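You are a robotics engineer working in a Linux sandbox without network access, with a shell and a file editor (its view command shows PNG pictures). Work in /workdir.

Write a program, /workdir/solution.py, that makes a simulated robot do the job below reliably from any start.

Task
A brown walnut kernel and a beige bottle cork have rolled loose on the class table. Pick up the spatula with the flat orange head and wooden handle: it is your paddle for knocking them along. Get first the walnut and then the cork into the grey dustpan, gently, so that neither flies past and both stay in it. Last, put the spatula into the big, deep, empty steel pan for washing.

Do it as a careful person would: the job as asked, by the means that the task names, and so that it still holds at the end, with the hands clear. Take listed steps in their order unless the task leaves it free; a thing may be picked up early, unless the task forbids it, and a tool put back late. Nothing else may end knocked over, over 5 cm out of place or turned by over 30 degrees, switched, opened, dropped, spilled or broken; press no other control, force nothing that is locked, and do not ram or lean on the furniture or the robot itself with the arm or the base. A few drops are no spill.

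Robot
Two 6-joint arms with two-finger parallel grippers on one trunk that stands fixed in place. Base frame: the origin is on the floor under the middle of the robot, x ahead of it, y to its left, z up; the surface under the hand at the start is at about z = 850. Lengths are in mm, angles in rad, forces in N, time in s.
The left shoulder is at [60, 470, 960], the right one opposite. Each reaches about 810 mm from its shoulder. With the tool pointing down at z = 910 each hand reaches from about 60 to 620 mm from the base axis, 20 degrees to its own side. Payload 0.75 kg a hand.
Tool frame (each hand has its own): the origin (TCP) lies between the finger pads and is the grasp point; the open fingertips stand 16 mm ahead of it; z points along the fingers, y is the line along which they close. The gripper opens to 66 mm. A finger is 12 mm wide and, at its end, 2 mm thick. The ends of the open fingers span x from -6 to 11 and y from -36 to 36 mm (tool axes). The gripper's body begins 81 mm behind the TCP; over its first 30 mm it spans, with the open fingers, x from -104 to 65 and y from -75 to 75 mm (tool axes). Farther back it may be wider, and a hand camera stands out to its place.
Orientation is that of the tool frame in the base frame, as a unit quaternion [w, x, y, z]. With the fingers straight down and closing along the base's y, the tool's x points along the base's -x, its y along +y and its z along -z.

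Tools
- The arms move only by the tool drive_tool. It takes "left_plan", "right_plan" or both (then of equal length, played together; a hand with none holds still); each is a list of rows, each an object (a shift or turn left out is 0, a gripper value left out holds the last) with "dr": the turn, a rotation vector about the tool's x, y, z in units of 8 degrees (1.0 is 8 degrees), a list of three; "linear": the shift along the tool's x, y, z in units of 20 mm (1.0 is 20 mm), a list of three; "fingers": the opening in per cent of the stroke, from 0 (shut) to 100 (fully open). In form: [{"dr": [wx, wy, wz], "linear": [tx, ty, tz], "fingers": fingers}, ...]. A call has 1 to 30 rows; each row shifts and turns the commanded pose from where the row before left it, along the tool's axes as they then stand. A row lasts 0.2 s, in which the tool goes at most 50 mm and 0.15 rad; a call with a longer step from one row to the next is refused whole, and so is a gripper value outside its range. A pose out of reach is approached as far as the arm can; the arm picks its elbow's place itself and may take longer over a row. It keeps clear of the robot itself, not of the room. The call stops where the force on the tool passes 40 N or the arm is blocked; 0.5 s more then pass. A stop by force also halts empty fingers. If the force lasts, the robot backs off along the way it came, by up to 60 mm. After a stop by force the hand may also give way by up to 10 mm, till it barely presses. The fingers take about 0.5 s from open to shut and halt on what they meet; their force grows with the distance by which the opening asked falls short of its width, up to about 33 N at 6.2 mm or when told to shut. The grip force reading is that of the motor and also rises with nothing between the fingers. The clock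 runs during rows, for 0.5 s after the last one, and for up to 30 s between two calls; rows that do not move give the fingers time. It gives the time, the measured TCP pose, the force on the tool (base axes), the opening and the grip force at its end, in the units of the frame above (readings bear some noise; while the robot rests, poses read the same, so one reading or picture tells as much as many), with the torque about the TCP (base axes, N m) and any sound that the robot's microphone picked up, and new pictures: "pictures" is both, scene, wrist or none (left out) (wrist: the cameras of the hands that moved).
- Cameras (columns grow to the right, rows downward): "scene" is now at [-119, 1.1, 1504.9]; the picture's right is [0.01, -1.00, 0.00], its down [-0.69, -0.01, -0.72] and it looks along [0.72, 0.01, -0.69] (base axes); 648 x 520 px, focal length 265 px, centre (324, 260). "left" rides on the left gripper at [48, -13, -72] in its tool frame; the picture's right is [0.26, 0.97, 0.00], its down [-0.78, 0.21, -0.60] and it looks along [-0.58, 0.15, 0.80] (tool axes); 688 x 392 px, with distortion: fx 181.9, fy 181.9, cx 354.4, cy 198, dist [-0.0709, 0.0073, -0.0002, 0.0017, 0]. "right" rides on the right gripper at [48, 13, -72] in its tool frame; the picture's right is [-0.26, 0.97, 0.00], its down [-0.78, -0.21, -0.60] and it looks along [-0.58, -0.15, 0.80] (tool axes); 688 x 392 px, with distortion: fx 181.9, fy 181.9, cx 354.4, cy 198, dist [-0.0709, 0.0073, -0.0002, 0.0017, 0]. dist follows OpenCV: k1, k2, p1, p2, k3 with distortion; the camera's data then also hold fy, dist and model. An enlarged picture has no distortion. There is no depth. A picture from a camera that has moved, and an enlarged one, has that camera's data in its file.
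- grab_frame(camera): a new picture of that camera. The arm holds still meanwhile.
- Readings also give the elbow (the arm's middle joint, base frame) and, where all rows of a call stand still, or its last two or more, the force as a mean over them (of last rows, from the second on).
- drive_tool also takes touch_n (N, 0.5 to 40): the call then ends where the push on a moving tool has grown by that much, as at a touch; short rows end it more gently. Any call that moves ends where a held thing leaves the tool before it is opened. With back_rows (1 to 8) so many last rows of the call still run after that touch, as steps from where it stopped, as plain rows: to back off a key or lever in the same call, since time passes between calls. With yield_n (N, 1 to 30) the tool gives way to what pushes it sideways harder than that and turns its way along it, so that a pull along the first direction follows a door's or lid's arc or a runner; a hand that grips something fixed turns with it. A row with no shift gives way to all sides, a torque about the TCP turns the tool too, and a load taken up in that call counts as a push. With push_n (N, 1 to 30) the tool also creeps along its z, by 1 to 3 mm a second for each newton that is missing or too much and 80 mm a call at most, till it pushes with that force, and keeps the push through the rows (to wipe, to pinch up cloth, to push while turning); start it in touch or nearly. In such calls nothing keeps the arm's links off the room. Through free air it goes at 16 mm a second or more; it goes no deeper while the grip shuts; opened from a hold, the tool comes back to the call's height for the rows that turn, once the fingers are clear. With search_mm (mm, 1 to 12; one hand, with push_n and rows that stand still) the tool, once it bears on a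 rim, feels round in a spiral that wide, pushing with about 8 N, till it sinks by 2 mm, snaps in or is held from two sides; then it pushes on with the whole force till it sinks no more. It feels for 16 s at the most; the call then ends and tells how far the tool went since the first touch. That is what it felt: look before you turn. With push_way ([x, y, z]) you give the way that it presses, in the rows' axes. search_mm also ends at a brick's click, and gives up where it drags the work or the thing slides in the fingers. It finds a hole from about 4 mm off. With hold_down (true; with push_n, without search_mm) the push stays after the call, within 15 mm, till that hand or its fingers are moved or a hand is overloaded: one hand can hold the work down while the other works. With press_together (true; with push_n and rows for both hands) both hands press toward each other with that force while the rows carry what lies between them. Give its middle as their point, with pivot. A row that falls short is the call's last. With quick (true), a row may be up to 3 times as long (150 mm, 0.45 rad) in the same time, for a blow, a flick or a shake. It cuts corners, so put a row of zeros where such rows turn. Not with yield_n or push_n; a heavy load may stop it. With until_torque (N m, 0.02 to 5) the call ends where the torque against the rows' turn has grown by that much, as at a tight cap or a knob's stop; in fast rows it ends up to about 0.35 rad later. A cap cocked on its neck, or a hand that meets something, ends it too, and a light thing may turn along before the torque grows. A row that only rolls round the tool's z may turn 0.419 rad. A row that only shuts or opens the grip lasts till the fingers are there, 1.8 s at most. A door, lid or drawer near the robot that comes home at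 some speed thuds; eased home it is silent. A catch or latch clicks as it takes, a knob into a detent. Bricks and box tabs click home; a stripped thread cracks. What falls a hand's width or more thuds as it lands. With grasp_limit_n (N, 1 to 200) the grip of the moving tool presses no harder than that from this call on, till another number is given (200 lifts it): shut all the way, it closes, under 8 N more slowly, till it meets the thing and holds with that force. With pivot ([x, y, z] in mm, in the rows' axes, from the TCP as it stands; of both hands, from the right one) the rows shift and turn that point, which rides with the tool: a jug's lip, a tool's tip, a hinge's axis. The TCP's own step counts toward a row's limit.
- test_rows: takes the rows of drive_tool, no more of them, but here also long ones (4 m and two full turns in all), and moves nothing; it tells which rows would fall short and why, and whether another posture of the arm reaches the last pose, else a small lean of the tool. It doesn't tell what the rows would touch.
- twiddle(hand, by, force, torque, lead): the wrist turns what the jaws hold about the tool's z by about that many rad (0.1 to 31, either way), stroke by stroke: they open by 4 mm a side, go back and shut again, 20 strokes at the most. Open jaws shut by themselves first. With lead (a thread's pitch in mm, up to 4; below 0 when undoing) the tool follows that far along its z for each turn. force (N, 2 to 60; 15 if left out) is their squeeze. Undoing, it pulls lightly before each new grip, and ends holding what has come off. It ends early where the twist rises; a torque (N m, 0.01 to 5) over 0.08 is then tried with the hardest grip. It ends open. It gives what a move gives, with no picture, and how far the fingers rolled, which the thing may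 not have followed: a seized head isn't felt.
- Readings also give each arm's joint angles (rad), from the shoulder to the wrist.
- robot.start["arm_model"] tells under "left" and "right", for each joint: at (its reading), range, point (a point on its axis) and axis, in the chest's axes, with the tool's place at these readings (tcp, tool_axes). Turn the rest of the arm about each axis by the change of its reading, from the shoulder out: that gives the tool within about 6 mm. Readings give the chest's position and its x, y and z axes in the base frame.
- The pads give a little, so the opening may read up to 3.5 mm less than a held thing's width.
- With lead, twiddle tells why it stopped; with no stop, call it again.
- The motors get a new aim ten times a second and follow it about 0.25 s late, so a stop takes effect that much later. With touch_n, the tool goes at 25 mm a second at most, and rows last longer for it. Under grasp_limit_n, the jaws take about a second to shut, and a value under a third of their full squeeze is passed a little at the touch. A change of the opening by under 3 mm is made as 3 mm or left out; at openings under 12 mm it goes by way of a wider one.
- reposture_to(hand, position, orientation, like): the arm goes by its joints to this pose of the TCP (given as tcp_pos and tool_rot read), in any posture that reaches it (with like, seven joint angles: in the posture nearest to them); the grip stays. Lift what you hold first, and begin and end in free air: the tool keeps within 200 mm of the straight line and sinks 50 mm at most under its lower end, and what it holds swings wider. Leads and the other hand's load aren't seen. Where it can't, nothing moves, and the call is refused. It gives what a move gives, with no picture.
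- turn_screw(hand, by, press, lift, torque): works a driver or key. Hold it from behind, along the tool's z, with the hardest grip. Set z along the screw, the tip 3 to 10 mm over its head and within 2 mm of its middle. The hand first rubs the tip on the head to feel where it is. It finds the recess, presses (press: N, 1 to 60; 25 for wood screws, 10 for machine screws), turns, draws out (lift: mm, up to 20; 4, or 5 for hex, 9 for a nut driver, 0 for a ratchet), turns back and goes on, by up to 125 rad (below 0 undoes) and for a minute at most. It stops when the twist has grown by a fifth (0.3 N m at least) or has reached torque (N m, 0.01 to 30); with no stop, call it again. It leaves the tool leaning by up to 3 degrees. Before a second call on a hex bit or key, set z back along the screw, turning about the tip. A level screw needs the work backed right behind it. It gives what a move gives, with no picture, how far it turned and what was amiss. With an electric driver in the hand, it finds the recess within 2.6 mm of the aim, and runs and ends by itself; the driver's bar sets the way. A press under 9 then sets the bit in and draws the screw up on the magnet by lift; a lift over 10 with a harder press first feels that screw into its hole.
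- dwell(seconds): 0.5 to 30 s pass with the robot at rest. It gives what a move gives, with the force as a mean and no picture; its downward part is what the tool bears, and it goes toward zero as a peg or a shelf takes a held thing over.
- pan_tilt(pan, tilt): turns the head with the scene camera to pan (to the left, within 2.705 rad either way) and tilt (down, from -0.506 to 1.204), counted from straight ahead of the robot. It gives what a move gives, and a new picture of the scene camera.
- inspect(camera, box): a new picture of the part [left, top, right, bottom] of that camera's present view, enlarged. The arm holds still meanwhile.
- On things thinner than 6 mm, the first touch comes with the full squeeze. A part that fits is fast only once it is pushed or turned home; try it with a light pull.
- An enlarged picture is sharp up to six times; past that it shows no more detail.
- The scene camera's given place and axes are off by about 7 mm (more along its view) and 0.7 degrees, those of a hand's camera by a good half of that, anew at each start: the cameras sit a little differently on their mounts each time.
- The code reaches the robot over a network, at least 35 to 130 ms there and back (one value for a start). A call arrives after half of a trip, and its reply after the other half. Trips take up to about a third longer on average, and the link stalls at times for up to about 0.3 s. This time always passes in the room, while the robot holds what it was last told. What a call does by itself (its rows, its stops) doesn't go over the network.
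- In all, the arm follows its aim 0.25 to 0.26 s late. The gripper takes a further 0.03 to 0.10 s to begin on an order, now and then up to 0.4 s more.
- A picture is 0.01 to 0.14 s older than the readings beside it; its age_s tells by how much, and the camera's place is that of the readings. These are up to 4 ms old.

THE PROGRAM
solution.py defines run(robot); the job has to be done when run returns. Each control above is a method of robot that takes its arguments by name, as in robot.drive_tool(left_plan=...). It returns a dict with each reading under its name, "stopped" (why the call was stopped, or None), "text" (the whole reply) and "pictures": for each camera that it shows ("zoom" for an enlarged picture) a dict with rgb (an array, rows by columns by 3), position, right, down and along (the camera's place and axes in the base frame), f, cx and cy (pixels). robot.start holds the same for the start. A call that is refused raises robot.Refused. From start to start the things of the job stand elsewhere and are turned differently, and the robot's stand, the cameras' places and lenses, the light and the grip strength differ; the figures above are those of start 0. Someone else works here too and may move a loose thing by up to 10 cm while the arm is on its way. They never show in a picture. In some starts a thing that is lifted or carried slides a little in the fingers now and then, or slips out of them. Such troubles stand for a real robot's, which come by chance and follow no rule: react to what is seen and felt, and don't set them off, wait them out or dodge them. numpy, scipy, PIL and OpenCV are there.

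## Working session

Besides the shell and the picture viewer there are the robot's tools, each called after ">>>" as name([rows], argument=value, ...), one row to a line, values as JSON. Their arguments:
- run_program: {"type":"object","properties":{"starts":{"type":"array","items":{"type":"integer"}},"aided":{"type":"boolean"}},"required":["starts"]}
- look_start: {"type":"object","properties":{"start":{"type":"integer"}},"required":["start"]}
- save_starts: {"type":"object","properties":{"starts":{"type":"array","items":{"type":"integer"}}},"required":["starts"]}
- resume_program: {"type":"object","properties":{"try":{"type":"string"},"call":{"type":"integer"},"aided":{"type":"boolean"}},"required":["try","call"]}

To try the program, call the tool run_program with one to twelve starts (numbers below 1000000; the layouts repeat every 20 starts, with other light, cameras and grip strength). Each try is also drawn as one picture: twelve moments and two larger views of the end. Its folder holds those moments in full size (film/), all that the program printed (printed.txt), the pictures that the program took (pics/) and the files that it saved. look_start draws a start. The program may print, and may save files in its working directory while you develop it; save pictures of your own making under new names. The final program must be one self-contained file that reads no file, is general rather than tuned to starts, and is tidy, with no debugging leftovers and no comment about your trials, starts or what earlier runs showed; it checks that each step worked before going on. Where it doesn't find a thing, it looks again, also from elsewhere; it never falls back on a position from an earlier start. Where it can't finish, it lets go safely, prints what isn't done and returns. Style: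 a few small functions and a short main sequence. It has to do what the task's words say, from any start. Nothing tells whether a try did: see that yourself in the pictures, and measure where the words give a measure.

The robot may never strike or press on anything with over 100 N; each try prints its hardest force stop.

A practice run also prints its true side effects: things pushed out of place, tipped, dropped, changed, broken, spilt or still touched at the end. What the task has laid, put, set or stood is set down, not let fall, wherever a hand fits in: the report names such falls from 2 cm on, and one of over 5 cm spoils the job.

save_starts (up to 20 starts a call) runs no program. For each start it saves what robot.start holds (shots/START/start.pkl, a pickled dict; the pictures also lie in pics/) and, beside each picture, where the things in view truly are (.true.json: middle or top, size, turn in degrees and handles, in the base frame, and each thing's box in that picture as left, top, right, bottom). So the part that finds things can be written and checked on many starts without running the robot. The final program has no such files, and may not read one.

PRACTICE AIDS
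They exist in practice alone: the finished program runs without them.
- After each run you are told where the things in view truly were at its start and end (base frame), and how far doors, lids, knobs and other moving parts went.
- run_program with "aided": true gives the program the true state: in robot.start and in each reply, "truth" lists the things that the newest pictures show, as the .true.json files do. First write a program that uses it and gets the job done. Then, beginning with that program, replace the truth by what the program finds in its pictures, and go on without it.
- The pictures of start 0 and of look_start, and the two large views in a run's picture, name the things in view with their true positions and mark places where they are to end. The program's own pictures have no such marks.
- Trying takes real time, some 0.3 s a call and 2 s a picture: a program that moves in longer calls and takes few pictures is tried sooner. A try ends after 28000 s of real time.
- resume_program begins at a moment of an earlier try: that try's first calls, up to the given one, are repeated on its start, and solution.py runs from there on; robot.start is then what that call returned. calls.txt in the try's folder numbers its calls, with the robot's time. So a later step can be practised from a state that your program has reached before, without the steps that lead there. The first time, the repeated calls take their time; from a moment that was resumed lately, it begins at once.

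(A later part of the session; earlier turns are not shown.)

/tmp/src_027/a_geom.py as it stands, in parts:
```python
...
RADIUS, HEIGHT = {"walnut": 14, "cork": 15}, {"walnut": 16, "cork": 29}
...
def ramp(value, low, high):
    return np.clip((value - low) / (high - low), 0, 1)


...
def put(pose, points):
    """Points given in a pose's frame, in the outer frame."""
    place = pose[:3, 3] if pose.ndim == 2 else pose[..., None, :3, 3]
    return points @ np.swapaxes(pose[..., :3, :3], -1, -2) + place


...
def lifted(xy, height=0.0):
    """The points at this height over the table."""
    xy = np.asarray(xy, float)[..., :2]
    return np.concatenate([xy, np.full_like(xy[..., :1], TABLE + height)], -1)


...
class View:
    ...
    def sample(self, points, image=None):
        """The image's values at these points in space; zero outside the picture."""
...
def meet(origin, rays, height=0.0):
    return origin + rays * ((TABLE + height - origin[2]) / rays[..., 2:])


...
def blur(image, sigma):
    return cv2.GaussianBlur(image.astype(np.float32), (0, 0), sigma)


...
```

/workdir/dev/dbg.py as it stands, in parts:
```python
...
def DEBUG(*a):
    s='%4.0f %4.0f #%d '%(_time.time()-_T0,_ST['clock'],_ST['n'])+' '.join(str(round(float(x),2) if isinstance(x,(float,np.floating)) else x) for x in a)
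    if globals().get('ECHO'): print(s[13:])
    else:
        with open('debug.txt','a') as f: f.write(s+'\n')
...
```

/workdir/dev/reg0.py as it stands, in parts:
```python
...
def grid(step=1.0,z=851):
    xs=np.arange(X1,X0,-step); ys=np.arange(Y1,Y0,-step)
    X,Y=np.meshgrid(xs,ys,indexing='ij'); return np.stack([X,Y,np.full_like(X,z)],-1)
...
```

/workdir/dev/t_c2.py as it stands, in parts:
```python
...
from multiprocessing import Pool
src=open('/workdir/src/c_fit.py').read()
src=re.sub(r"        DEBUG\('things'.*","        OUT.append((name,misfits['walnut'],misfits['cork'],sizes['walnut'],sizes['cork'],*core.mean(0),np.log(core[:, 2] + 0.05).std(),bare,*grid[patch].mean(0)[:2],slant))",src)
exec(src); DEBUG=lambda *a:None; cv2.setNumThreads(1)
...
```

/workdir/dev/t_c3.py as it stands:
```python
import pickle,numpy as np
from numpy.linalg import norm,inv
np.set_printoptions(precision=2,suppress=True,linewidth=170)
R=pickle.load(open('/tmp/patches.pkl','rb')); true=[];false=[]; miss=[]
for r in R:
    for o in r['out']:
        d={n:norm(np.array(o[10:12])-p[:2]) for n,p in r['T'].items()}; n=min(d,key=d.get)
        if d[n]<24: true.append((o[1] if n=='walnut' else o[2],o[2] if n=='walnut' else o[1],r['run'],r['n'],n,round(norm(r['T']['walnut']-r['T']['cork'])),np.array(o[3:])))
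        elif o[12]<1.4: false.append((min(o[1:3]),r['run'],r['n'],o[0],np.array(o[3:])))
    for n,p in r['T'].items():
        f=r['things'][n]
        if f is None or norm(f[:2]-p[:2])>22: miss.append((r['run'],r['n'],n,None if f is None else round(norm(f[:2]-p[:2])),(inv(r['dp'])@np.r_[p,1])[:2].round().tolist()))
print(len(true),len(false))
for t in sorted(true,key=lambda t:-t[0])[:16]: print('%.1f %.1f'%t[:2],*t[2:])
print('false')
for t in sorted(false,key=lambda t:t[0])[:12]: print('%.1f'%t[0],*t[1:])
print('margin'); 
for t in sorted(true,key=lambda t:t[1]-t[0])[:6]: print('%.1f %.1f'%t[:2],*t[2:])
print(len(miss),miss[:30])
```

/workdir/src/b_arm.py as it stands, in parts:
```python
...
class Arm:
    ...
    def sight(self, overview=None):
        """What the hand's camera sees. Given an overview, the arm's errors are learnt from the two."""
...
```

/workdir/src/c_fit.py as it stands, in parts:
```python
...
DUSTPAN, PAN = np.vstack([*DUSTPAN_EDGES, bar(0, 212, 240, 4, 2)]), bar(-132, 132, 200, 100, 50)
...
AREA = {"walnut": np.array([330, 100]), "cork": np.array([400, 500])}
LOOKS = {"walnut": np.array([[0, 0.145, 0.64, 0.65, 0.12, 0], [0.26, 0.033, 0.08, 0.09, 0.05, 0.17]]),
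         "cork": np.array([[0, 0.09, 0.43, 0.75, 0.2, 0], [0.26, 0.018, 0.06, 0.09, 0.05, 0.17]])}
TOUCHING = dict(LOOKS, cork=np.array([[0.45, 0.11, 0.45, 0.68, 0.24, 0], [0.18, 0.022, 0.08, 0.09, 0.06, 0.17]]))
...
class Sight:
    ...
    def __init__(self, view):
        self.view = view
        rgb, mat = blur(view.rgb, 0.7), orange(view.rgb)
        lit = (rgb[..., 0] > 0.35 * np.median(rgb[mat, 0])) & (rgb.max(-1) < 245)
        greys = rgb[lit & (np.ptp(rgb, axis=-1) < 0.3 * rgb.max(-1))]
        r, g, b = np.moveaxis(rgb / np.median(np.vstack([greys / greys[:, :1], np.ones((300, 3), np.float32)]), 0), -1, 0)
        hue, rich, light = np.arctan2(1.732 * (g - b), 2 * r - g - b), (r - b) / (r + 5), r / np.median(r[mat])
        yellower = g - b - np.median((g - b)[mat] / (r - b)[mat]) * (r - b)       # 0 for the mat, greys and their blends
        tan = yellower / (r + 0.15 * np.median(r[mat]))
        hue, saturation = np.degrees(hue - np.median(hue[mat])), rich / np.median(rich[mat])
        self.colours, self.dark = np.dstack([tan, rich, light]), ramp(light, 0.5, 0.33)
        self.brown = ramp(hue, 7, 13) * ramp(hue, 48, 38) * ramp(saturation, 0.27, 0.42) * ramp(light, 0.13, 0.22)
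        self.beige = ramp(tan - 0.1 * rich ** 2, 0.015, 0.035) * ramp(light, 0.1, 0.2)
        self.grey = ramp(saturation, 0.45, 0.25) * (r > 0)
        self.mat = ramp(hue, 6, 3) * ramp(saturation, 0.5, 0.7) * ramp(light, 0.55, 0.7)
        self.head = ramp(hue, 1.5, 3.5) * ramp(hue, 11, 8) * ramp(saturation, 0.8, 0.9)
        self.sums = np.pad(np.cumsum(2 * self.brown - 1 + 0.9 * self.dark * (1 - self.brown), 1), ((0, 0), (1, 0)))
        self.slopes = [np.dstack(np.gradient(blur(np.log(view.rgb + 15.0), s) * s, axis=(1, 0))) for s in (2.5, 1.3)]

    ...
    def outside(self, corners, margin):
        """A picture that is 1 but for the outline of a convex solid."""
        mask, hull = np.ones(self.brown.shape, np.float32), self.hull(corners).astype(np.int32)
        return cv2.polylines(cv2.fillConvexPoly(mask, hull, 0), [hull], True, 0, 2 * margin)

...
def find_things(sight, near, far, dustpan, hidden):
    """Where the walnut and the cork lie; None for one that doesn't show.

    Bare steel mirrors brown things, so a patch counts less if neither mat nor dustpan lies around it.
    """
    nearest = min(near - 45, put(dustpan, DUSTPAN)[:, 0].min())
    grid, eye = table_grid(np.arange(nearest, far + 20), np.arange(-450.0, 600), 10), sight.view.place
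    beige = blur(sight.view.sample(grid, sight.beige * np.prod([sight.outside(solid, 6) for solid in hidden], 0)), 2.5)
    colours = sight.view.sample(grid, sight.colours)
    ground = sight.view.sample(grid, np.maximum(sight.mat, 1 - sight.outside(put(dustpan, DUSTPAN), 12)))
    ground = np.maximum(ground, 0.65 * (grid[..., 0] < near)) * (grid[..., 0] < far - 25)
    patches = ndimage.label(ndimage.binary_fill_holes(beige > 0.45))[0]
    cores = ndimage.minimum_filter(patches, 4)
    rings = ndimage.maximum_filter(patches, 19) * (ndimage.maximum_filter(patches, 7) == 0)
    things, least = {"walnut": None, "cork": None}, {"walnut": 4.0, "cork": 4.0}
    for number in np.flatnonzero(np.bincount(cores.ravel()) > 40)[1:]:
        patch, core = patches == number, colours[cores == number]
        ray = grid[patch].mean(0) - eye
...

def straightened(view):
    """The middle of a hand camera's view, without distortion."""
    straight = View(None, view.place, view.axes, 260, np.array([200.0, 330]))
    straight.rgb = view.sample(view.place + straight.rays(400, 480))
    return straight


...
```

```bash
cd /workdir && cp -r src /tmp/src_029 && python3 - <<'E'
s=open('src/c_fit.py').read()
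a=s.index("    ground = sight.view.sample(grid, np.maximum(sight.mat"); b=s.index("def straightened")
new='''    ground = sight.view.sample(grid, np.maximum(sight.paler_mat, 1 - sight.outside(put(dustpan, DUSTPAN), 12)))
    ground = np.maximum(ground, 0.65 * (grid[..., 0] < near)) * (grid[..., 0] < far - 25)
    patches = ndimage.label(ndimage.binary_fill_holes(beige > 0.45))[0]
    cores = ndimage.minimum_filter(patches, 4)
    rings = ndimage.maximum_filter(patches, 19) * (ndimage.maximum_filter(patches, 7) == 0)
    misfits, rays, touching = {"walnut": {0: 4.6}, "cork": {0: 4.6}}, {}, {}            # by patch, 0 being none
    for number in np.flatnonzero(np.bincount(cores.ravel()) > 40)[1:]:
        patch, core = patches == number, colours[cores == number]
        rays[number] = ray = grid[patch].mean(0) - eye
        slant, bare = norm(ray[:2] / ray[2]), 1 - ground[rings == number].sum() / (np.sum(rings == number) + 1)
        sizes = {name: patch.sum() / (AREA[name] @ [1, slant]) for name in misfits}
        touching[number] = sizes["cork"] > 1.4          # too big for the cork alone
        for name, (mean, spread) in (TOUCHING if touching[number] else LOOKS).items():
            looks = [np.log(sizes[name]), *core.mean(0), np.log(core[:, 2] + 0.05).std(), bare]
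            misfits[name][number] = norm((looks - mean) / spread) if slant < 1.4 else np.inf
        DEBUG('things', misfits['walnut'][number], misfits['cork'][number], sizes['cork'], core.mean(0) * 100, looks[4:], grid[patch].mean(0)[:2], slant) if min(misfits[n][number] for n in misfits) < 5.5 else None
    walnut, cork = min(((w, c) for w, c in product(*misfits.values()) if w != c or w == 0),
                       key=lambda pair: misfits["walnut"][pair[0]] + misfits["cork"][pair[1]])
    things = {name: lifted(meet(eye, rays[number], HEIGHT[name] / 2)) if number else None
              for name, number in (("walnut", walnut), ("cork", cork))}
    if cork and touching[cork] and not walnut:
        richest = grid.reshape(-1, 3)[blur((patches == cork) * (colours[..., 0] * colours[..., 1] - 0.03), 6).argmax()]
        away = (lifted(richest) - things["cork"]) / (norm(lifted(richest) - things["cork"]) + 1)
        things = {"walnut": things["cork"] + 18 * away, "cork": things["cork"] - 9 * away}
    return things


'''
s=s[:a]+new+s[b:]
s=s.replace('''        self.head = ramp(hue''','''        self.paler_mat = ramp(hue, 6, 3) * ramp(saturation, 0.3, 0.45) * ramp(light, 0.55, 0.7)      # also under glare
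        self.head = ramp(hue''')
s=s.replace('''LOOKS = {"walnut": np.array([[0, 0.145, 0.64, 0.65, 0.12, 0], [0.26, 0.033, 0.08, 0.09, 0.05, 0.17]]),
         "cork": np.array([[0, 0.09, 0.43, 0.75, 0.2, 0], [0.26, 0.018, 0.06, 0.09, 0.05, 0.17]])}''','''LOOKS = {"walnut": np.array([[0, 0.155, 0.64, 0.65, 0.125, 0], [0.27, 0.033, 0.08, 0.09, 0.05, 0.17]]),
         "cork": np.array([[0.05, 0.093, 0.43, 0.75, 0.205, 0], [0.23, 0.023, 0.07, 0.085, 0.05, 0.17]])}''')
open('src/c_fit.py','w').write(s)
t=open('dev/t_c2.py').read()
t=t.replace("OUT.append((name,misfits['walnut'],misfits['cork'],","OUT.append((name,misfits['walnut'][number],misfits['cork'][number],")
open('dev/t_c2.py','w').write(t)
E
cat dev/lib.py | head -30; time python3 dev/t_c2.py; python3 dev/t_c3.py
```

```text
exec(open('/workdir/dev/data.py').read())
for f in ('b_arm','c_fit','d_plan'): exec(compile(open(f'/workdir/src/{f}.py').read(),f'/workdir/src/{f}.py','exec'))
import time
def yaw(P): return np.degrees(np.arctan2(P[1,0],P[0,0]))
def wrap(a,p=360): return (a+p/2)%p-p/2
def fake_arm(side):
    a=Arm.__new__(Arm); a.side=side; a.calibration=Calibration(); a.q=rad([20,10,80,0,90,70]); return a
def true_scene(s):
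    T=truth(s); sc=Scene.__new__(Scene); m=T['baking mat']['centre'] if 'baking mat' in T else [650,0]
    sc.near,sc.far=m[0]-250,m[0]+250
    t=T['dustpan']; sc.dustpan=frame(lifted(np.array(t['centre'])+171.5*heading(rad(t['yaw']))),turn_z(rad(t['yaw']+180)))
    t=T['deep steel pan']; sc.pan=frame(lifted(t['centre']),turn_z(rad(t['yaw'])))
    t=T['dough spatula']; sc.spatula=frame(lifted(np.array(t['centre'])+117.5*heading(rad(t['yaw'])),4.5),turn_z(rad(t['yaw'])))
    sc.things={'walnut':lifted(T['walnut kernel']['centre']),'cork':lifted(T['bottle cork']['centre'])}
    return sc
608
1192 1724
7.6 4.9 013_start168 748 cork 136 [  0.38   0.19   0.12   0.41   0.76   0.15   0.   296.97 394.99   0.9 ]
6.5 1.1 029_start353 432 walnut 29 [  3.89   1.79   0.11   0.45   0.63   0.28   0.   572.29 167.33   1.12]
3.4 7.0 014_start167 406 cork 57 [  3.08   1.34   0.1    0.38   0.61   0.34   0.   665.37 324.67   1.33]
3.3 4.1 029_start348 294 cork 132 [  2.54   1.12   0.15   0.55   0.62   0.21   0.   654.04 281.41   1.28]
3.3 4.4 024_start325 231 cork 95 [  1.42   0.7    0.11   0.43   0.76   0.17   0.43 446.66  97.84   0.91]
3.1 3.9 029_start348 274 cork 161 [  2.56   1.12   0.14   0.56   0.64   0.19   0.04 678.87 226.8    1.29]
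3.1 3.9 029_start348 253 cork 183 [  2.59   1.13   0.14   0.56   0.65   0.19   0.04 697.46 208.56   1.31]
3.1 6.3 024_start325 315 cork 184 [  2.19   0.98   0.08   0.33   0.94   0.14   0.02 648.65  99.72   1.23]
3.0 6.7 024_start333 475 cork 40 [  2.6    1.19   0.09   0.36   0.63   0.33   0.   598.16 134.93   1.15]
3.0 7.0 013_start168 494 cork 139 [  2.6    1.18   0.09   0.35   0.7    0.34   0.   509.94 414.87   1.18]
3.0 5.3 014_start167 352 cork 138 [  2.45   1.09   0.11   0.48   0.65   0.24   0.42 592.01 382.81   1.26]
3.0 5.0 029_start343 380 walnut 42 [  0.87   0.41   0.12   0.52   0.58   0.23   0.   553.88 141.9    1.08]
3.0 7.3 014_start168 396 cork 30 [  2.85   1.27   0.08   0.3    0.79   0.31   0.   607.12 296.33   1.23]
2.9 7.3 014_start168 408 cork 30 [  2.82   1.26   0.08   0.3    0.78   0.31   0.   607.29 296.19   1.23]
2.9 3.7 029_start348 227 cork 126 [  2.36   1.1    0.14   0.55   0.68   0.2    0.04 555.53 145.13   1.07]
2.9 8.4 029_start348 48 walnut 97 [  1.25   0.58   0.23   0.77   0.63   0.12   0.01 557.85 172.67   1.09]
false
1.7 029_start340 5 cork [  0.67   0.33   0.14   0.66   0.62   0.1    0.05 468.92 128.29   0.95]
2.9 029_start348 5 cork [  1.24   0.58   0.23   0.78   0.63   0.12   0.01 542.9  172.29   1.08]
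3.9 013_start168 443 cork [  1.56   0.77   0.17   0.52   0.42   0.03   0.03 306.24 368.92   0.89]
4.2 013_start168 411 cork [  4.58   2.27   0.16   0.49   0.46   0.15   0.07 315.47 364.     0.89]
5.3 013_start161 150 cork [  3.53   1.8    0.05   0.24   0.37   0.23   0.27 221.33 375.72   0.81]
5.4 013_start161 292 cork [  3.31   1.69   0.05   0.24   0.36   0.21   0.28 221.71 377.38   0.81]
5.4 013_start161 125 cork [  3.47   1.77   0.05   0.24   0.37   0.22   0.27 221.48 375.51   0.81]
5.4 013_start161 231 cork [  3.29   1.68   0.05   0.24   0.36   0.2    0.27 221.53 374.     0.81]
5.4 013_start161 190 cork [  3.58   1.83   0.05   0.23   0.38   0.22   0.28 221.43 375.91   0.81]
5.4 013_start168 516 cork [  7.61   3.52   0.15   0.45   0.5    0.17   0.15 310.1  556.83   1.1 ]
5.4 013_start161 97 cork [  3.52   1.79   0.05   0.23   0.38   0.23   0.3  219.65 376.     0.81]
5.4 013_start161 211 cork [  3.4    1.73   0.05   0.22   0.38   0.22   0.27 221.15 374.45   0.81]
margin
6.5 1.1 029_start353 432 walnut 29 [  3.89   1.79   0.11   0.45   0.63   0.28   0.   572.29 167.33   1.12]
7.6 4.9 013_start168 748 cork 136 [  0.38   0.19   0.12   0.41   0.76   0.15   0.   296.97 394.99   0.9 ]
3.1 3.9 029_start348 274 cork 161 [  2.56   1.12   0.14   0.56   0.64   0.19   0.04 678.87 226.8    1.29]
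3.3 4.1 029_start348 294 cork 132 [  2.54   1.12   0.15   0.55   0.62   0.21   0.   654.04 281.41   1.28]
2.9 3.7 029_start348 227 cork 126 [  2.36   1.1    0.14   0.55   0.68   0.2    0.04 555.53 145.13   1.07]
3.1 3.9 029_start348 253 cork 183 [  2.59   1.13   0.14   0.56   0.65   0.19   0.04 697.46 208.56   1.31]
8 [('013_start161', 231, 'cork', None, [-30.0, -20.0]), ('013_start168', 566, 'cork', None, [195.0, -29.0]), ('013_start168', 620, 'cork', None, [195.0, -30.0]), ('013_start168', 693, 'cork', None, [195.0, -29.0]), ('013_start168', 748, 'cork', None, [193.0, -27.0]), ('029_start340', 5, 'walnut', 23, [99.0, -158.0]), ('029_start348', 5, 'walnut', 22, [112.0, 176.0]), ('029_start348', 5, 'cork', 22, [118.0, 270.0])]
real	1m51.189s
user	3m33.821s
sys	0m3.238s
```

```bash
cd /workdir && cat src/a_geom.py
```

```text
"""Sweep the walnut and then the cork into the dustpan with the spatula, then lay the spatula into the steel pan.

The robot looks, does one thing toward the first goal that isn't reached yet, and looks again.
Poses are 4 x 4 matrices in the base frame; lengths are in mm.
"""
from copy import copy
from itertools import cycle, product

import cv2
import numpy as np
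from numpy.linalg import inv, norm
from scipy import ndimage
from scipy.optimize import least_squares, minimize
from scipy.spatial.transform import Rotation

rad = np.radians
UP = np.array([0.0, 0.0, 1.0])
TABLE = 851.0                                   # top of the mat
RADIUS, HEIGHT = {"walnut": 14, "cork": 15}, {"walnut": 16, "cork": 29}

# The arms: shoulders, link lengths, joint ranges, and how far a joint lags when it runs up or down.
SIDE = {"left": -1, "right": 1}
SHOULDER = {"left": np.array([60.0, 470, 960]), "right": np.array([60.0, -470, 960])}
UPPER_ARM, FOREARM, HAND, CRANK = 305.9, 300.0, 199.8, 0.1974
Q_LOW, Q_HIGH = rad([-100, -95, 25, -168, 12, -168]), rad([120, 66, 170, 168, 121, 168])
LAG_UP, LAG_DOWN = rad([-0.15, -0.6, -0.45, -0.3, -0.1, -0.2]), rad([0.15, 1.7, 0.55, 0.4, 0.55, 0.2])


class Trouble(Exception):
    """A step of the job could not be done."""


# ---------------------------------------------------------------- geometry

def ramp(value, low, high):
    return np.clip((value - low) / (high - low), 0, 1)


def turn(vector):
    return Rotation.from_rotvec(vector).as_matrix()


def turn_y(angle):
    return turn(np.multiply.outer(angle, [0, 1.0, 0]))


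def turn_z(angle):
    return turn(np.multiply.outer(angle, UP))


def heading(angle):
    return np.stack([np.cos(angle), np.sin(angle), np.zeros_like(angle, float)], -1)


def frame(place, axes=np.eye(3)):
    """A pose as a 4 x 4 matrix, or many."""
    pose = np.zeros(np.broadcast_shapes(np.shape(place)[:-1], axes.shape[:-2]) + (4, 4))
    pose[..., :3, :3], pose[..., :3, 3], pose[..., 3, 3] = axes, place, 1
    return pose


def put(pose, points):
    """Points given in a pose's frame, in the outer frame."""
    place = pose[:3, 3] if pose.ndim == 2 else pose[..., None, :3, 3]
    return points @ np.swapaxes(pose[..., :3, :3], -1, -2) + place


def raised(pose, height):
    return frame(height * UP) @ pose


def pitched(x, angle):
    """A turn about the line along y through this point of the x axis; what lies beyond the point sinks."""
    return frame([x, 0, 0], turn_y(angle)) @ frame([-x, 0, 0])


def apart(a, b, middle):
    """How far two poses of a thing differ, a degree counting as 2 mm."""
    return max(norm(put(a, middle) - put(b, middle)), 2 * np.degrees(np.arccos(np.clip(a[:3, 0] @ b[:3, 0], -1, 1))))


def between(start, goal, count):
    """Evenly spaced poses from after the start to the goal."""
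    s, spin = np.arange(1, count + 1)[:, None] / count, Rotation.from_matrix(start[:3, :3].T @ goal[:3, :3]).as_rotvec()
    return frame(start[:3, 3] + s * (goal - start)[:3, 3], start[:3, :3] @ turn(s * spin))


def lifted(xy, height=0.0):
    """The points at this height over the table."""
    xy = np.asarray(xy, float)[..., :2]
    return np.concatenate([xy, np.full_like(xy[..., :1], TABLE + height)], -1)


def forward(side, q):
    """TCP and tool axes for one or many sets of six joint angles."""
    s, q = SIDE[side], q.T
    swing = turn_z(s * q[0])
    fore = swing @ turn_y(q[1] + q[2])
    axes = fore @ turn_z(s * q[3]) @ turn_y(q[4]) @ turn_z(s * q[5])
    elbow = SHOULDER[side] + UPPER_ARM * (swing @ turn_y(q[1] + CRANK))[..., 2]
    return elbow + FOREARM * fore[..., 2] + HAND * axes[..., 2], axes


def inverse(side, tcp, axes):
    """Joint angles (elbow up, wrist unflipped) for one or many poses; NaN beyond reach."""
    s = SIDE[side]
    w = tcp - HAND * axes[..., 2] - SHOULDER[side]
    d = norm(w, axis=-1)
    swing, lean = np.arctan2(w[..., 1], w[..., 0]), np.arccos(w[..., 2] / d)
    with np.errstate(invalid="ignore"):
        upper = lean - np.arccos((UPPER_ARM ** 2 + d * d - FOREARM ** 2) / (2 * UPPER_ARM * d)) - CRANK
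        fore = lean + np.arccos((FOREARM ** 2 + d * d - UPPER_ARM ** 2) / (2 * FOREARM * d))
    fz = heading(swing) * np.sin(fore)[..., None] + UP * np.cos(fore)[..., None]
    fy = heading(swing + np.pi / 2)
    mx, my, mz = ((v[..., None] * axes).sum(-2) for v in (np.cross(fy, fz), fy, fz))
    return np.stack([s * swing, upper, fore - upper, s * np.arctan2(my[..., 2], mx[..., 2]),
                     np.arccos(np.clip(mz[..., 2], -1, 1)), s * np.arctan2(mz[..., 1], -mz[..., 0])], -1)


def joint_room(q):
    """Distance to the nearest end of a joint's range; negative where the pose can't be taken."""
    return np.nan_to_num(np.minimum(q - Q_LOW, Q_HIGH - q), nan=-1).min(-1)


# ---------------------------------------------------------------- cameras

class View:
    """A picture with its camera's place, axes (right, down, along) and lens."""

    def __init__(self, rgb, place, axes, f, centre, dist=None):
        self.rgb, self.place, self.axes, self.f, self.centre, self.dist = rgb, place, axes, f, centre, dist

    @classmethod
    def of(cls, picture):
        axes = Rotation.from_matrix(np.column_stack([picture[k] for k in ("right", "down", "along")])).as_matrix()
        return cls(picture["rgb"], np.array(picture["position"], float), axes, picture["f"],
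                   np.array([picture["cx"], picture["cy"]]) - 0.5, picture.get("dist"))

    def placed(self, place, axes):
        return View(self.rgb, place, axes, self.f, self.centre, self.dist)

    def pixels(self, points):
        d = (points - self.place) @ self.axes
        depth = np.where(d[..., 2] > 0.35 * norm(d, axis=-1), d[..., 2], np.nan)
        x, y = d[..., 0] / depth, d[..., 1] / depth
        if self.dist is not None:
            k1, k2, p1, p2, k3 = self.dist
            r2 = x * x + y * y
            g = 1 + r2 * (k1 + r2 * (k2 + r2 * k3))
            x, y = x * g + 2 * p1 * x * y + p2 * (r2 + 2 * x * x), y * g + p1 * (r2 + 2 * y * y) + 2 * p2 * x * y
        return np.nan_to_num(np.stack([x, y], -1) * self.f + self.centre, nan=-1e4)

    def rays(self, columns, rows):
        """The ray of each pixel of an undistorted picture of this size."""
        xy = (np.stack(np.meshgrid(np.arange(columns), np.arange(rows)), -1) - self.centre) / self.f
        return np.concatenate([xy, np.ones_like(xy[..., :1])], -1) @ self.axes.T

    def sample(self, points, image=None):
        """The image's values at these points in space; zero outside the picture."""
        image = self.rgb if image is None else image
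        uv = self.pixels(points).astype(np.float32)
        flat = uv.reshape(-1, uv.shape[-2], 2)
        values = cv2.remap(image, flat[..., 0], flat[..., 1], cv2.INTER_LINEAR)
        return values.reshape(uv.shape[:-1] + image.shape[2:])


def meet(origin, rays, height=0.0):
    return origin + rays * ((TABLE + height - origin[2]) / rays[..., 2:])


def table_grid(xs, ys, height=0.0):
    return lifted(np.stack(np.meshgrid(xs, ys, indexing="ij"), -1), height)


def orange(rgb):
    r, g, b = np.moveaxis(rgb.astype(np.float32), -1, 0)
    return (g < 0.56 * r) & (b < 0.5 * r) & (r > 80)


def blur(image, sigma):
    return cv2.GaussianBlur(image.astype(np.float32), (0, 0), sigma)


def mat_print(rgb):
    """The white print on the mat in a top view, and where the mat shows."""
    box = np.ones((7, 7), np.uint8)
    mat = cv2.erode(cv2.morphologyEx(orange(rgb).astype(np.uint8), cv2.MORPH_CLOSE, box), box)
    white = np.log(rgb[..., 1:].sum(-1, dtype=np.float32) + 8) * mat
    fine, coarse = (blur(white, s) / (blur(mat, s) + 1e-3) for s in (1, 4))
    return (fine - coarse) * mat, mat


def match_print(seen, known, grid, reach, half):
    """Patches of the print in one top view, where they lie in the other, and how sharply."""
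    (a, a_mat), (b, b_mat) = seen, known
    edge, found = half + reach, []
    for i in range(edge, a.shape[0] - edge, half):
        for j in range(edge, a.shape[1] - edge, half):
            patch = np.s_[i - half:i + half, j - half:j + half]
            if a_mat[patch].mean() < 0.5 or b_mat[patch].mean() < 0.4:
                continue
            s = cv2.matchTemplate(b[i - edge:i + edge, j - edge:j + edge], a[patch], cv2.TM_CCORR_NORMED)
            m, n = np.unravel_index(s.argmax(), s.shape)
            if s[m, n] < 0.35 or min(m, n) == 0 or max(m, n) == 2 * reach:
                continue
            p = s[m - 1:m + 2, n - 1:n + 2].astype(float)
            cross = (p[0, 2] + p[2, 0] - p[0, 0] - p[2, 2]) / 4
            bend = np.array([[2 * p[1, 1] - p[0, 1] - p[2, 1], cross], [cross, 2 * p[1, 1] - p[1, 0] - p[1, 2]]])
            sharp, ways = np.linalg.eigh(bend)
            if sharp[0] > 1e-4:
                fraction = np.linalg.solve(bend, [p[2, 1] - p[0, 1], p[1, 2] - p[1, 0]]) / 2
                shift = np.clip(fraction, -1, 1) + [m - reach, n - reach]
                found.append((grid[i, j], grid[i, j] + [*shift, 0], (ways * np.sqrt(sharp / sharp[1])).T * s[m, n]))
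    return [np.array(column) for column in zip(*found)]


class Calibration:
    """What the readings don't tell: the errors of the head camera, the joints and the hand cameras.

    They are estimated, picture by picture, from the print on the mat as head and hands see it.
    For each arm: joint offsets, the play in the present posture, the camera's mount, the shoulder's place.
    """
    ARM_SPREAD = np.r_[rad([1.2, 1.2, 1.2, 2.5, 2.5, 2.5]), rad([0.15, 0.12, 0.15, 0.4, 0.3, 0.3]),
                       rad([0.35] * 3), [3.0] * 3, [2.0] * 3]
    GRID = table_grid(np.arange(190.0, 910), np.arange(-500.0, 620))

    def __init__(self):
        spread = np.r_[rad([0.6] * 3), [6.0] * 3, self.ARM_SPREAD, self.ARM_SPREAD]
        self.x, self.cov, self.known = np.zeros(len(spread)), np.diag(spread ** 2), set()

    @staticmethod
    def start(side):
        return 6 if side == "left" else 27

    def head(self, view, x=None):
        x = self.x if x is None else x
        return view.placed(view.place + x[3:6], turn(x[:3]) @ view.axes)

    def arm(self, side, x=None):
        """Joint offsets, camera turn, camera shift and shoulder shift."""
        a = (self.x if x is None else x)[self.start(side):]
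        return a[:6] + a[6:12], a[12:15], a[15:18], a[18:21]

    def hand(self, side, q, mounted, x=None):
        """The true view of a hand camera that is given in the tool frame."""
        offsets, tilt, shift, base = self.arm(side, x)
        tcp, axes = forward(side, q + offsets)
        return mounted.placed(tcp + base + axes @ (mounted.place + shift), axes @ turn(tilt) @ mounted.axes)

    def update(self, side, q, mounted, overview):
        """Learn from one hand picture. Gives the number of patches that agree, or 0 if the print wasn't recognised."""
        play = self.start(side) + np.arange(6, 12)
        mean, cov = self.x.copy(), self.cov.copy()
        mean[play], cov[play], cov[:, play] = 0, 0, 0
        cov[play, play] = self.ARM_SPREAD[6:12] ** 2
        root, z = np.linalg.cholesky(cov), np.zeros(len(mean))
        wide = [] if side in self.known else [(50, 45, (12, 5, 2))]
        for reach, half, scales in wide + [(14, 30, (3, 1)), (4, 25, (0.6,))]:
            x = mean + root @ z
            head, hand = self.head(overview, x), self.hand(side, q, mounted, x)
            found = match_print(mat_print(hand.sample(self.GRID)), mat_print(head.sample(self.GRID)), self.GRID, reach, half)
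            if not found or len(found[0]) < 12:
                return 0
            rays = (found[0] - hand.place) @ hand.axes, (found[1] - head.place) @ head.axes

            def misfit(z):
                views = self.hand(side, q, mounted, mean + root @ z), self.head(overview, mean + root @ z)
                a, b = (meet(v.place, r @ v.axes.T)[:, :2] for v, r in zip(views, rays))
                return np.einsum("nij,nj->ni", found[2], a - b)

            def cost(z, scale):
                e = misfit(z)
                return np.r_[(e / np.sqrt(0.4 * scale ** 2 + 0.4 * (e ** 2).sum(1, keepdims=True))).ravel(), z]

            for scale in scales:
                fit = least_squares(cost, z, args=(scale,), max_nfev=12)
                z = fit.x
        good = norm(misfit(z), axis=1) < 0.6
        DEBUG('sight', side, good.sum(), len(good), round(z @ z, 1))
        if good.sum() < 25 or good.mean() < 0.55 or norm(z) > 5:
            return 0
        self.x, self.cov = mean + root @ z, root @ inv(fit.jac.T @ fit.jac) @ root.T
        return good.sum()

    def learn(self, side, pictures, overview):
        """Get to know an arm. The print's rings also fit when turned, so first guesses are tried till all pictures agree."""
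        x, cov, trials = self.x, self.cov, []
        for roll, first in product(rad([0, 4, -4]), range(len(pictures))):
            self.x = x + roll * (np.arange(len(x)) == self.start(side) + 5)
            counts = [self.update(side, q, mounted, overview) for q, mounted in pictures[first:] + pictures[:first]]
            if np.count_nonzero(counts) > 1:
                trials.append((sum(counts), self.x, self.cov))
            self.x, self.cov = x, cov
            if all(counts):
                break
        if not trials:
            raise Trouble(f"the {side} hand's camera didn't recognise the mat")
        _, self.x, self.cov = max(trials, key=lambda trial: trial[0])
        self.known.add(side)
```

```bash
cd /workdir && cat src/b_arm.py src/d_plan.py
```

```text
# ---------------------------------------------------------------- the arms

class Arm:
    """One arm, moved in true coordinates, with the friction of its joints allowed for."""

    def __init__(self, robot, side, calibration):
        self.robot, self.side, self.calibration = robot, side, calibration
        self.take(robot.start)
        tcp, axes = forward(side, self.q)
        view = View.of(robot.start["pictures"][side])
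        self.mount = view.placed((view.place - tcp) @ axes, axes.T @ view.axes)
        self.lag = np.array([LAG_DOWN, LAG_UP])
        self.way, self.aim = np.zeros(6), self.q

    def take(self, reply):
        side = self.side
        rough = np.delete(reply[side + "_joint angles"], 2)
        axes = Rotation.from_quat(np.roll(reply[side + "_tool_rot"], -1)).as_matrix()
        fine = inverse(side, np.array(reply[side + "_tcp_pos"], float), axes)
        self.q = fine if np.abs(fine - rough).max() < 0.02 else rough
        self.gap, self.force = reply[side + "_finger_gap"], np.array(reply[side + "_contact_force"])
        self.reply = reply

    def pose(self, q=None):
        offsets, _, _, base = self.calibration.arm(self.side)
        tcp, axes = forward(self.side, (self.q if q is None else q) + offsets)
        return frame(tcp + base, axes)

    def joints(self, pose):
        offsets, _, _, base = self.calibration.arm(self.side)
        return inverse(self.side, pose[..., :3, 3] - base, pose[..., :3, :3]) - offsets

    def ease(self, pose):
        """From 0 where the arm can't take a pose to 1 where its joints have plenty of room."""
        return ramp(joint_room(self.joints(pose)), rad(2), rad(14))

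    def reposture(self, q):
        """Go by the joints; this also tells the motors' aim anew after a stop."""
        tcp, axes = forward(self.side, q)
        quaternion = np.roll(Rotation.from_matrix(axes).as_quat(), 1)
        self.take(self.robot.reposture_to(hand=self.side, position=tcp.tolist(), orientation=quaternion.tolist(),
                                          like=np.insert(q, 2, 0).tolist()))
        self.aim, self.way = q, np.clip((q - self.q) / rad(0.5), -1, 1)

    def follow(self, path, fingers=None):
        """Run through these joint angles, a row for each."""
        if not np.isfinite(path).all():
            raise Trouble(f"the {self.side} arm can't reach that far")
        rows, last = [], self.q
        for q in path:
            self.way = np.clip(self.way + (q - last) / rad(0.1), -1, 1)
            aim = q - self.lag.mean(0) - self.way * (self.lag[1] - self.lag[0]) / 2
            rows += self.rows(self.aim, aim)
            self.aim, last = aim, q
        if fingers is not None:
            rows[0]["fingers"] = fingers
        for first in range(0, len(rows), 30):
            self.take(self.robot.drive_tool(**{self.side + "_plan": rows[first:first + 30]}))
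            if self.reply["stopped"] or "out of reach" in self.reply["text"]:
                DEBUG('STOP', self.reply["text"])
                self.reposture(self.q)
                raise Trouble(f"the {self.side} arm was stopped")
        error = np.clip(self.q - last, -0.02, 0.02)
        DEBUG_ERR(self, last)
        self.lag[1] += 0.35 * error * (self.way > 0.9)
        self.lag[0] += 0.35 * error * (self.way < -0.9)

    def rows(self, q0, q1):
        (p0, r0), (p1, r1) = forward(self.side, q0), forward(self.side, q1)
        shift, spin = (p1 - p0) @ r0, Rotation.from_matrix(r0.T @ r1).as_rotvec()
        if norm(shift) > 49 or norm(spin) > 0.148 or np.abs(q1 - q0).max() > 0.2:
            return self.rows(q0, (q0 + q1) / 2) + self.rows((q0 + q1) / 2, q1)
        return [{"linear": (shift / 20).tolist(), "dr": (spin / rad(8)).tolist()}]

    def line(self, goal, step=25):
        """Go straight to a pose, by about `step` mm a row."""
        start = self.pose()
        count = int(max(norm((goal - start)[:3, 3]) / step, norm((goal - start)[:3, :3]) / 0.14)) + 1
        self.follow(self.joints(between(start, goal, count)))

    def path(self, *postures):
        """Joint angles from the present ones through these postures, all joints in step."""
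        path = [self.q]
        for q in postures:
            count = int(max(np.abs(q - path[-1]).sum() / 0.22, norm((self.pose(q) - self.pose(path[-1]))[:3, 3]) / 38)) + 1
            path += list(np.linspace(path[-1], q, count + 1)[1:])
        return np.array(path[1:])

    def settle(self, goal, point, within=(3, 3, 1), tries=5):
        """Correct the pose till this point of the tool is close enough to its place."""
        for _ in range(tries):
            if np.any(np.abs(put(self.pose(), point) - put(goal, point)) > within):
                self.line(goal)

    def touch(self, goal, point):
        """Press gently down past a pose; gives how high over its place this point of the tool is stopped."""
        lag = self.lag.copy()
        for depth in (4, 8, 12):
            self.line(raised(goal, -depth), 4)
            height = (put(self.pose(), point) - put(goal, point))[2]
            DEBUG('touch', depth, height)
            if height > 2.5 - depth:
                break
        self.lag = lag
        return height

    def grip(self, fingers):
        self.take(self.robot.drive_tool(**{self.side + "_plan": [{"fingers": fingers}]}))

    def picture(self):
        """A view of the hand's camera, in the tool frame."""
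        picture = self.robot.grab_frame(camera=self.side)["pictures"][self.side]
        return View.of(picture).placed(self.mount.place, self.mount.axes)

    def sight(self, overview=None):
        """What the hand's camera sees. Given an overview, the arm's errors are learnt from the two."""
        view = self.picture()
        if overview:
            self.calibration.update(self.side, self.q, view, overview)
        KEEP('sight' if overview else 'rest', v=vars(view), q=self.q, side=self.side, x=self.calibration.x.copy())
        return Sight(straightened(self.calibration.hand(self.side, self.q, view)))


class Head:
    """The scene camera, held still over the table."""

    def __init__(self, robot, calibration):
        self.robot, self.calibration = robot, calibration
        self.aims = cycle([(0.0, 0.85), (0.12, 0.78), (-0.12, 0.92)])
        self.turn()

    def turn(self):
        pan, tilt = next(self.aims)
        self.wide = View.of(self.robot.pan_tilt(pan=pan, tilt=tilt)["pictures"]["scene"])

    def enlarge(self, middle, f):
        half = np.array([324, 260]) * self.wide.f / f
        middle = np.clip(middle, half, np.array([648, 520]) - half)
        box = np.round(np.r_[middle - half, middle + half]).astype(int).tolist()
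        return View.of(self.robot.inspect(camera="scene", box=box)["pictures"]["zoom"])

    def look_at(self, point, f=1400):
        return self.calibration.head(self.enlarge(self.calibration.head(self.wide).pixels(point), f))

    def survey(self, f=800):
        """The whole work place in one picture, joined from two enlarged ones; not yet calibrated."""
        joined = View(None, self.wide.place, self.wide.axes, f, np.array([630.0, 255.0]))
        points = joined.place + 1000 * joined.rays(1260, 510)
        left, right = (self.enlarge(self.wide.pixels(points[255, column]), f).sample(points) for column in (315, 945))
        gain = left[:, 625:635].mean((0, 1)) / right[:, 625:635].mean((0, 1))
        joined.rgb = np.hstack([left[:, :630], np.clip(right[:, 630:] * gain, 0, 255).astype(np.uint8)])
        return joined


# ---------------------------------------------------------------- planning grasps

HOVER = 50.0
BODY = np.array([(x, y, -81.0) for x in np.linspace(-104, 65, 7) for y in np.linspace(-75, 75, 6)]
                + [(x, y, -200.0) for x in (-45, 45) for y in (-45, 45)])
FINGERS = np.array([(x, y * (24 + 45 * s), 16 - 97 * s) for x in (-6, 11) for y in (-1, 1) for s in (0, 0.2, 0.45, 0.7)])
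GRIPPER = np.vstack([BODY, FINGERS])


def grasp(x, degrees, height, backward=False):
    """The tool's pose on a level bar along x: pinching at x, fingertips at this height, sloping down toward +x or -x."""
    angle = rad(degrees)
    pad = [x, 0, height + 4 * np.sin(angle) + 5 * np.cos(angle)]
    return frame(pad, turn_z(np.pi * backward) @ turn_y(np.pi / 2 + angle)) @ frame(-PAD)


def choices(places, angles, height, ways=(False,), asides=(0,)):
    """Grasps, and how welcome each is: the first place and the first angle most."""
    options = list(product(enumerate(places), enumerate(angles), ways, asides))
    return (np.array([frame([0, y, 0]) @ grasp(x, angle, height, way) for (_, x), (_, angle), way, y in options]),
            np.array([0.9 ** (i + j) for (i, _), (j, _), _, _ in options]))


TO_SWEEP = choices([-190], [70, 62, 54], -3)
TO_WASH = choices([-190], [90], -3)
TO_CARRY = choices([-110, -140, -175], [90, 75, 60, 45], -3, (False, True))
BY_WALL = choices([140, 165, 115], [90, 75, 60, 45], 12, (False, True), (-120, 120))


def freedom(arm, scene, tool, *but):
    """From 0 to 1: how well the arm can come down on these poses of the tool, clear of everything."""
    clear = np.minimum(scene.clearance(put(tool, GRIPPER), *but).min(-1), put(tool, BODY)[..., 2].min(-1) - TABLE)
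    return np.minimum(np.minimum(arm.ease(tool), arm.ease(raised(tool, HOVER))), ramp(clear, 1, 18))


def best_grasp(arm, scene, poses, options, *but):
    """The grasp that suits a thing best at all of these poses, and its worth."""
    grasps, welcome = options
    worth = welcome * np.min([freedom(arm, scene, pose @ grasps, *but) for pose in poses], 0)
    return grasps[worth.argmax()], worth.max()


def plan_carry(arm, scene, goal):
    """How to take hold of the dustpan and how far toward the goal that leads: (grasp, stop)."""
    for stop in between(scene.dustpan, goal, 3)[::-1]:
        tool, worth = best_grasp(arm, scene, [scene.dustpan, stop], BY_WALL, "walls")
        if worth > 0 and scene.room_for(stop):
            return tool, stop
    raise Trouble("the dustpan can't be brought to its place")


def resting_places(scene):
    """Free places on the mat for the spatula, and from 0 to 1 how much room it has there."""
    middles = table_grid(np.arange(scene.near + 40, 600, 35), np.arange(-210.0, 250, 35), 7).reshape(-1, 1, 3)
    places = (frame(middles, turn_z(rad(np.arange(0, 360, 15)))) @ frame([117.5, 0, 0])).reshape(-1, 4, 4)
    outline = put(places, SPATULA)
    room = [(np.abs(put(inv(d), outline) - [106, 0, 0]) - [106, 120, 99]).max(-1) for d in (scene.dustpan, scene.home)]
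    room.append(scene.clearance(outline))
    room = ramp(np.min(room, (0, 2)), 10, 45) * ramp(outline[..., 0].min(-1) - scene.near, -15, 15)
    return places[room > 0], room[room > 0]


def laying(seat, droop):
    """The tool's poses, in the frame of the lying spatula, by which a drooping one is set down head first."""
    tool, angles = inv(seat), np.linspace(max(droop, 0), 0, int(max(droop, 0) / 0.04) + 1)
    return np.array([frame(-(tool @ drooped(seat, angle))[:3, 3]) @ tool for angle in angles])


def plan_relay(scene, arms, carriers, taker, options):
    """Who lays the spatula where, so that the taker can get it there or after further moves: (arm, grasp, place).

    `carriers` lists (arm, laying poses, worth) for the ways in which it is or can be held now.
    """
    places, room = resting_places(scene)

    def takings(arm, options):
        return [room * welcome * freedom(arm, scene, places @ tool) for tool, welcome in zip(*options)]

    worth = np.max(takings(taker, options), 0)
    worth *= worth > 0.35
    for _ in range(3):
        good, plans = worth > 0, []
        for arm, tools, welcome in carriers:
            first, last = (places[good] @ tool for tool in (tools[0], tools[-1]))
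            total = welcome * worth[good] * np.minimum(freedom(arm, scene, first), freedom(arm, scene, last))
            total /= 1 + norm(arm.joints(last) - arm.q, axis=1).clip(0, 9) / 40
            if np.any(total > 0):
                plans.append((np.nanmax(total), arm, tools[-1], places[good][np.nanargmax(total)]))
        if plans:
            DEBUG('relay', max(plans, key=lambda plan: plan[0])[0], 'stage', _)
            return max(plans, key=lambda plan: plan[0])[1:]
        worth = np.max([ease * (ease * worth).max(initial=0) for arm in arms for ease in takings(arm, TO_CARRY)], 0)
    raise Trouble("there is no way to pass the spatula to the other hand")


def place_in_pan(arm, scene, tools):
    """The spatula's pose lying aslant in the pan that the arm reaches best by these laying poses."""
    places = scene.pan @ frame(7 * UP, turn_z(rad([31, -31, 149, -149]))) @ frame([113, 0, 0])
    ease = np.min([arm.ease(raised(places @ tool, height)) for tool in tools for height in (0, 120)], 0)
    DEBUG('pan ease', ease)
    return places[ease.argmax()] if ease.max() > 0 else None


# ---------------------------------------------------------------- planning pushes

NEVER = 3000.0
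STEPS = [np.array(step) for step in product(range(-2, 3), repeat=2) if np.gcd(*step) == 1]
RUN_UP = 13.0                                   # the blade comes down this far behind a thing
AT_LIP = -36.0                                  # from this depth of the blade on, a thing before it can meet the lip


class Stroke:
    """A straight push of the blade, from the spatula's pose as it comes down."""

    def __init__(self, dustpan, blade, way, length):
        self.dustpan, self.blade, self.way, self.length = dustpan, blade, way, length

    def pose(self, ahead, height):
        """The spatula's pose so far along, with its edge at this height over the mat or the dustpan's lip and floor."""
        pose = frame(self.way * ahead) @ self.blade
        edge = put(pose, BLADE[BLADE[:, 0] > -2])
        x, y, _ = put(inv(self.dustpan), edge).T
        floor = np.interp(x, [-25, -4, 38, 58, 80, 212], [0, 1.5, 7.5, 7.5, 4.5, 4.5], 0, 0) * (np.abs(y) < 125)
        return raised(pose, TABLE + floor.max() + height - edge[:, 2].min())

    def depth(self, ahead):
        """How far behind the dustpan's edge the blade's face is by then, if it heads into the dustpan at all."""
        x, y, _ = put(inv(self.dustpan), self.blade[:3, 3] + self.way * (ahead + 4))
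        return x if abs(y) < 125 and self.way @ self.dustpan[:3, 0] > 0.5 else -np.inf

    def step(self, ahead):
        """How far to go from there at once: least while the thing crosses the lip's edge."""
        depth = self.depth(ahead)
        return np.clip(AT_LIP - depth, 6, 22) if depth < -8 else 14


def shifted(array, by):
    return np.roll(array, -np.round(by).astype(int), (0, 1))


class Ground:
    """The table around a thing as a 10 mm grid along the dustpan's axes, with what it costs to push the thing there."""

    def __init__(self, scene, name):
        self.dustpan, self.radius = scene.dustpan, RADIUS[name]
        thing = put(inv(scene.dustpan), scene.things[name])
        self.start = tuple(40 + np.round(thing[:2] / 20).astype(int).clip(-30, 30))
        local = table_grid(*(thing[k] + 2.5 * (np.arange(320) - 4 * self.start[k]) for k in (0, 1)), -TABLE)
        fine = put(scene.dustpan, local)
        self.fixed, self.higher = (scene.clearance(fine + height * UP, *scene.things) for height in (8, 45))
        self.loose = scene.clearance(fine + 8 * UP, name)
        self.cells, self.x, self.y = fine[::4, ::4], local[::4, ::4, 0], local[::4, ::4, 1]
        self.on_lip = (self.x > -self.radius - 8) & (self.x < 80) & (np.abs(self.y) < 125)
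        fixed, loose = (room[::4, ::4] - self.radius for room in (self.fixed, self.loose))
        on_mat = self.cells[..., 0] - scene.near
        self.rough = 1 + 8 * ramp(fixed, 18, -2) ** 2 + 5 * ramp(loose, 8, -8) + 8 * ramp(on_mat, 25, -5)
        self.rough += NEVER * (on_mat < -35)
        self.rough[:2] = self.rough[:, :2] = NEVER

    def blades(self, arm, seat, direction):
        """Ways to hold the blade across this direction: (slant, the spatula's axes, the arm's ease at each cell)."""
        edge = self.cells[::2, ::2] - (self.radius + 4) * direction + 35 * UP
        for slant, facing in product((0, 15, -10, 30), (1, -1)):
            axes = turn_z(np.arctan2(*facing * direction[1::-1])) @ turn_y(rad(90 - facing * slant))
            over_all = put(frame(0 * UP, axes) @ inv(seat), BODY)[:, 2].min() > 103
            yield slant, axes, np.kron(arm.ease(frame(edge, axes) @ inv(seat)) * over_all, np.ones((2, 2)))

    def pushes(self, arm, seat, step):
        """The pushes by multiples of a grid step: (cost from each cell, cells moved, best stroke from the thing's cell)."""
        way, stride, back = step / norm(step), 10 * norm(step), self.radius + 4 + RUN_UP
        across, lengths = np.array([-way[1], way[0]]), np.arange(1, int(200 / stride) + 1)
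        direction, sideways = self.dustpan[:3, :2] @ way, self.dustpan[:3, :2] @ across
        going = self.rough + self.on_lip * (1 - way[0]) * (12 + 12 * (self.x > 0))

        def room(field, behind, aside):
            offsets = np.outer(aside + np.linspace(-26, 26, 5), across) - behind * way
            return np.min([shifted(field, offset / 2.5)[::4, ::4] for offset in offsets], 0) - 4

        costs, blades = [], []
        for aside, (slant, axes, ease) in product((0, -10, 10, -19, 19), self.blades(arm, seat, direction)):
            landing = np.minimum(room(self.loose, back, aside), room(self.higher, back + 37 * np.tan(rad(slant)), aside))
            passing = room(self.fixed, self.radius + 4, aside)
            start = 70 + 2.5 * abs(aside) + 3 * abs(slant) + 300 * ramp(landing, 14, 1) ** 2
            start += NEVER * ((landing < 1) | (shifted(ease, -1.5 * way) == 0))
            moving = going + 2 * (1 - ease) + 8 * ramp(passing, 12, 0) ** 2 + NEVER * ((passing < 0) | (ease == 0))
            travel = np.cumsum([shifted(moving, k * step) for k in lengths], 0) * stride
            costs.append(start + travel + ((lengths * stride) ** 2 / 300)[:, None, None])
            blades.append(frame(self.cells[self.start] - back * direction + aside * sideways, axes))
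        for k, cost in zip(lengths, np.stack(costs, -1)):
            yield cost.min(-1), k * step, Stroke(self.dustpan, blades[cost[self.start].argmin()], direction, RUN_UP + k * stride)


def plan_push(arm, seat, scene, name):
    """The cost and the first stroke of the cheapest series of straight pushes that gets a thing into the dustpan.

    The right arm only brings it to where the left one works well.
    """
    ground = Ground(scene, name)
    pushes = [push for step in STEPS for push in ground.pushes(arm, seat, step)]
    inside = (ground.x > 100) & (ground.x < 170) & (np.abs(ground.y) < 100)
    handy = norm(ground.cells - lifted([scene.near + 90, 10]), axis=-1) < 60
    onward = goal = np.where(inside if arm.side == "left" else handy, 0, NEVER)
    for _ in range(7):
        totals = np.array([cost + shifted(onward, by) for cost, by, _ in pushes])
        value = totals.min(0).clip(0, NEVER)
        onward = np.minimum(goal, np.where(ground.on_lip, NEVER, ndimage.uniform_filter(value, 3)))
    return value[ground.start], pushes[totals.argmin(0)[ground.start]][2]


def plan_shift(arm, scene, name):
    """Where along its length the dustpan had best stand for sweeping; None if this thing is out of reach anyhow."""
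    trial, plans = copy(scene), []
    for shift in range(0, 280, 40):
        trial.dustpan = scene.dustpan @ frame([shift, 0, 0])
        back, end = put(trial.dustpan, np.outer([212, 343], [1, 0, 0]))[:, 0]
        _, worth = best_grasp(arm, scene, [scene.dustpan, trial.dustpan], BY_WALL, "walls")
        if shift == 0 or (worth > 0.55 and back > scene.near and end < scene.far + 20 and scene.room_for(trial.dustpan)):
            costs = {other: plan_push(arm, inv(TO_SWEEP[0][1]), trial, other)[0] for other, place in scene.things.items()
                     if place is not None and (other == name or scene.depth(other) < 70)}
            DEBUG('shift', shift, np.round(list(costs.values())))
            if costs[name] < NEVER:
                plans.append((sum(costs.values()) + 400 * (shift > 0) + 2 * shift, trial.dustpan))
            if plans and plans[-1][0] < 800 * len(costs):
                break
    return min(plans, key=lambda plan: plan[0])[1] if plans else None
```

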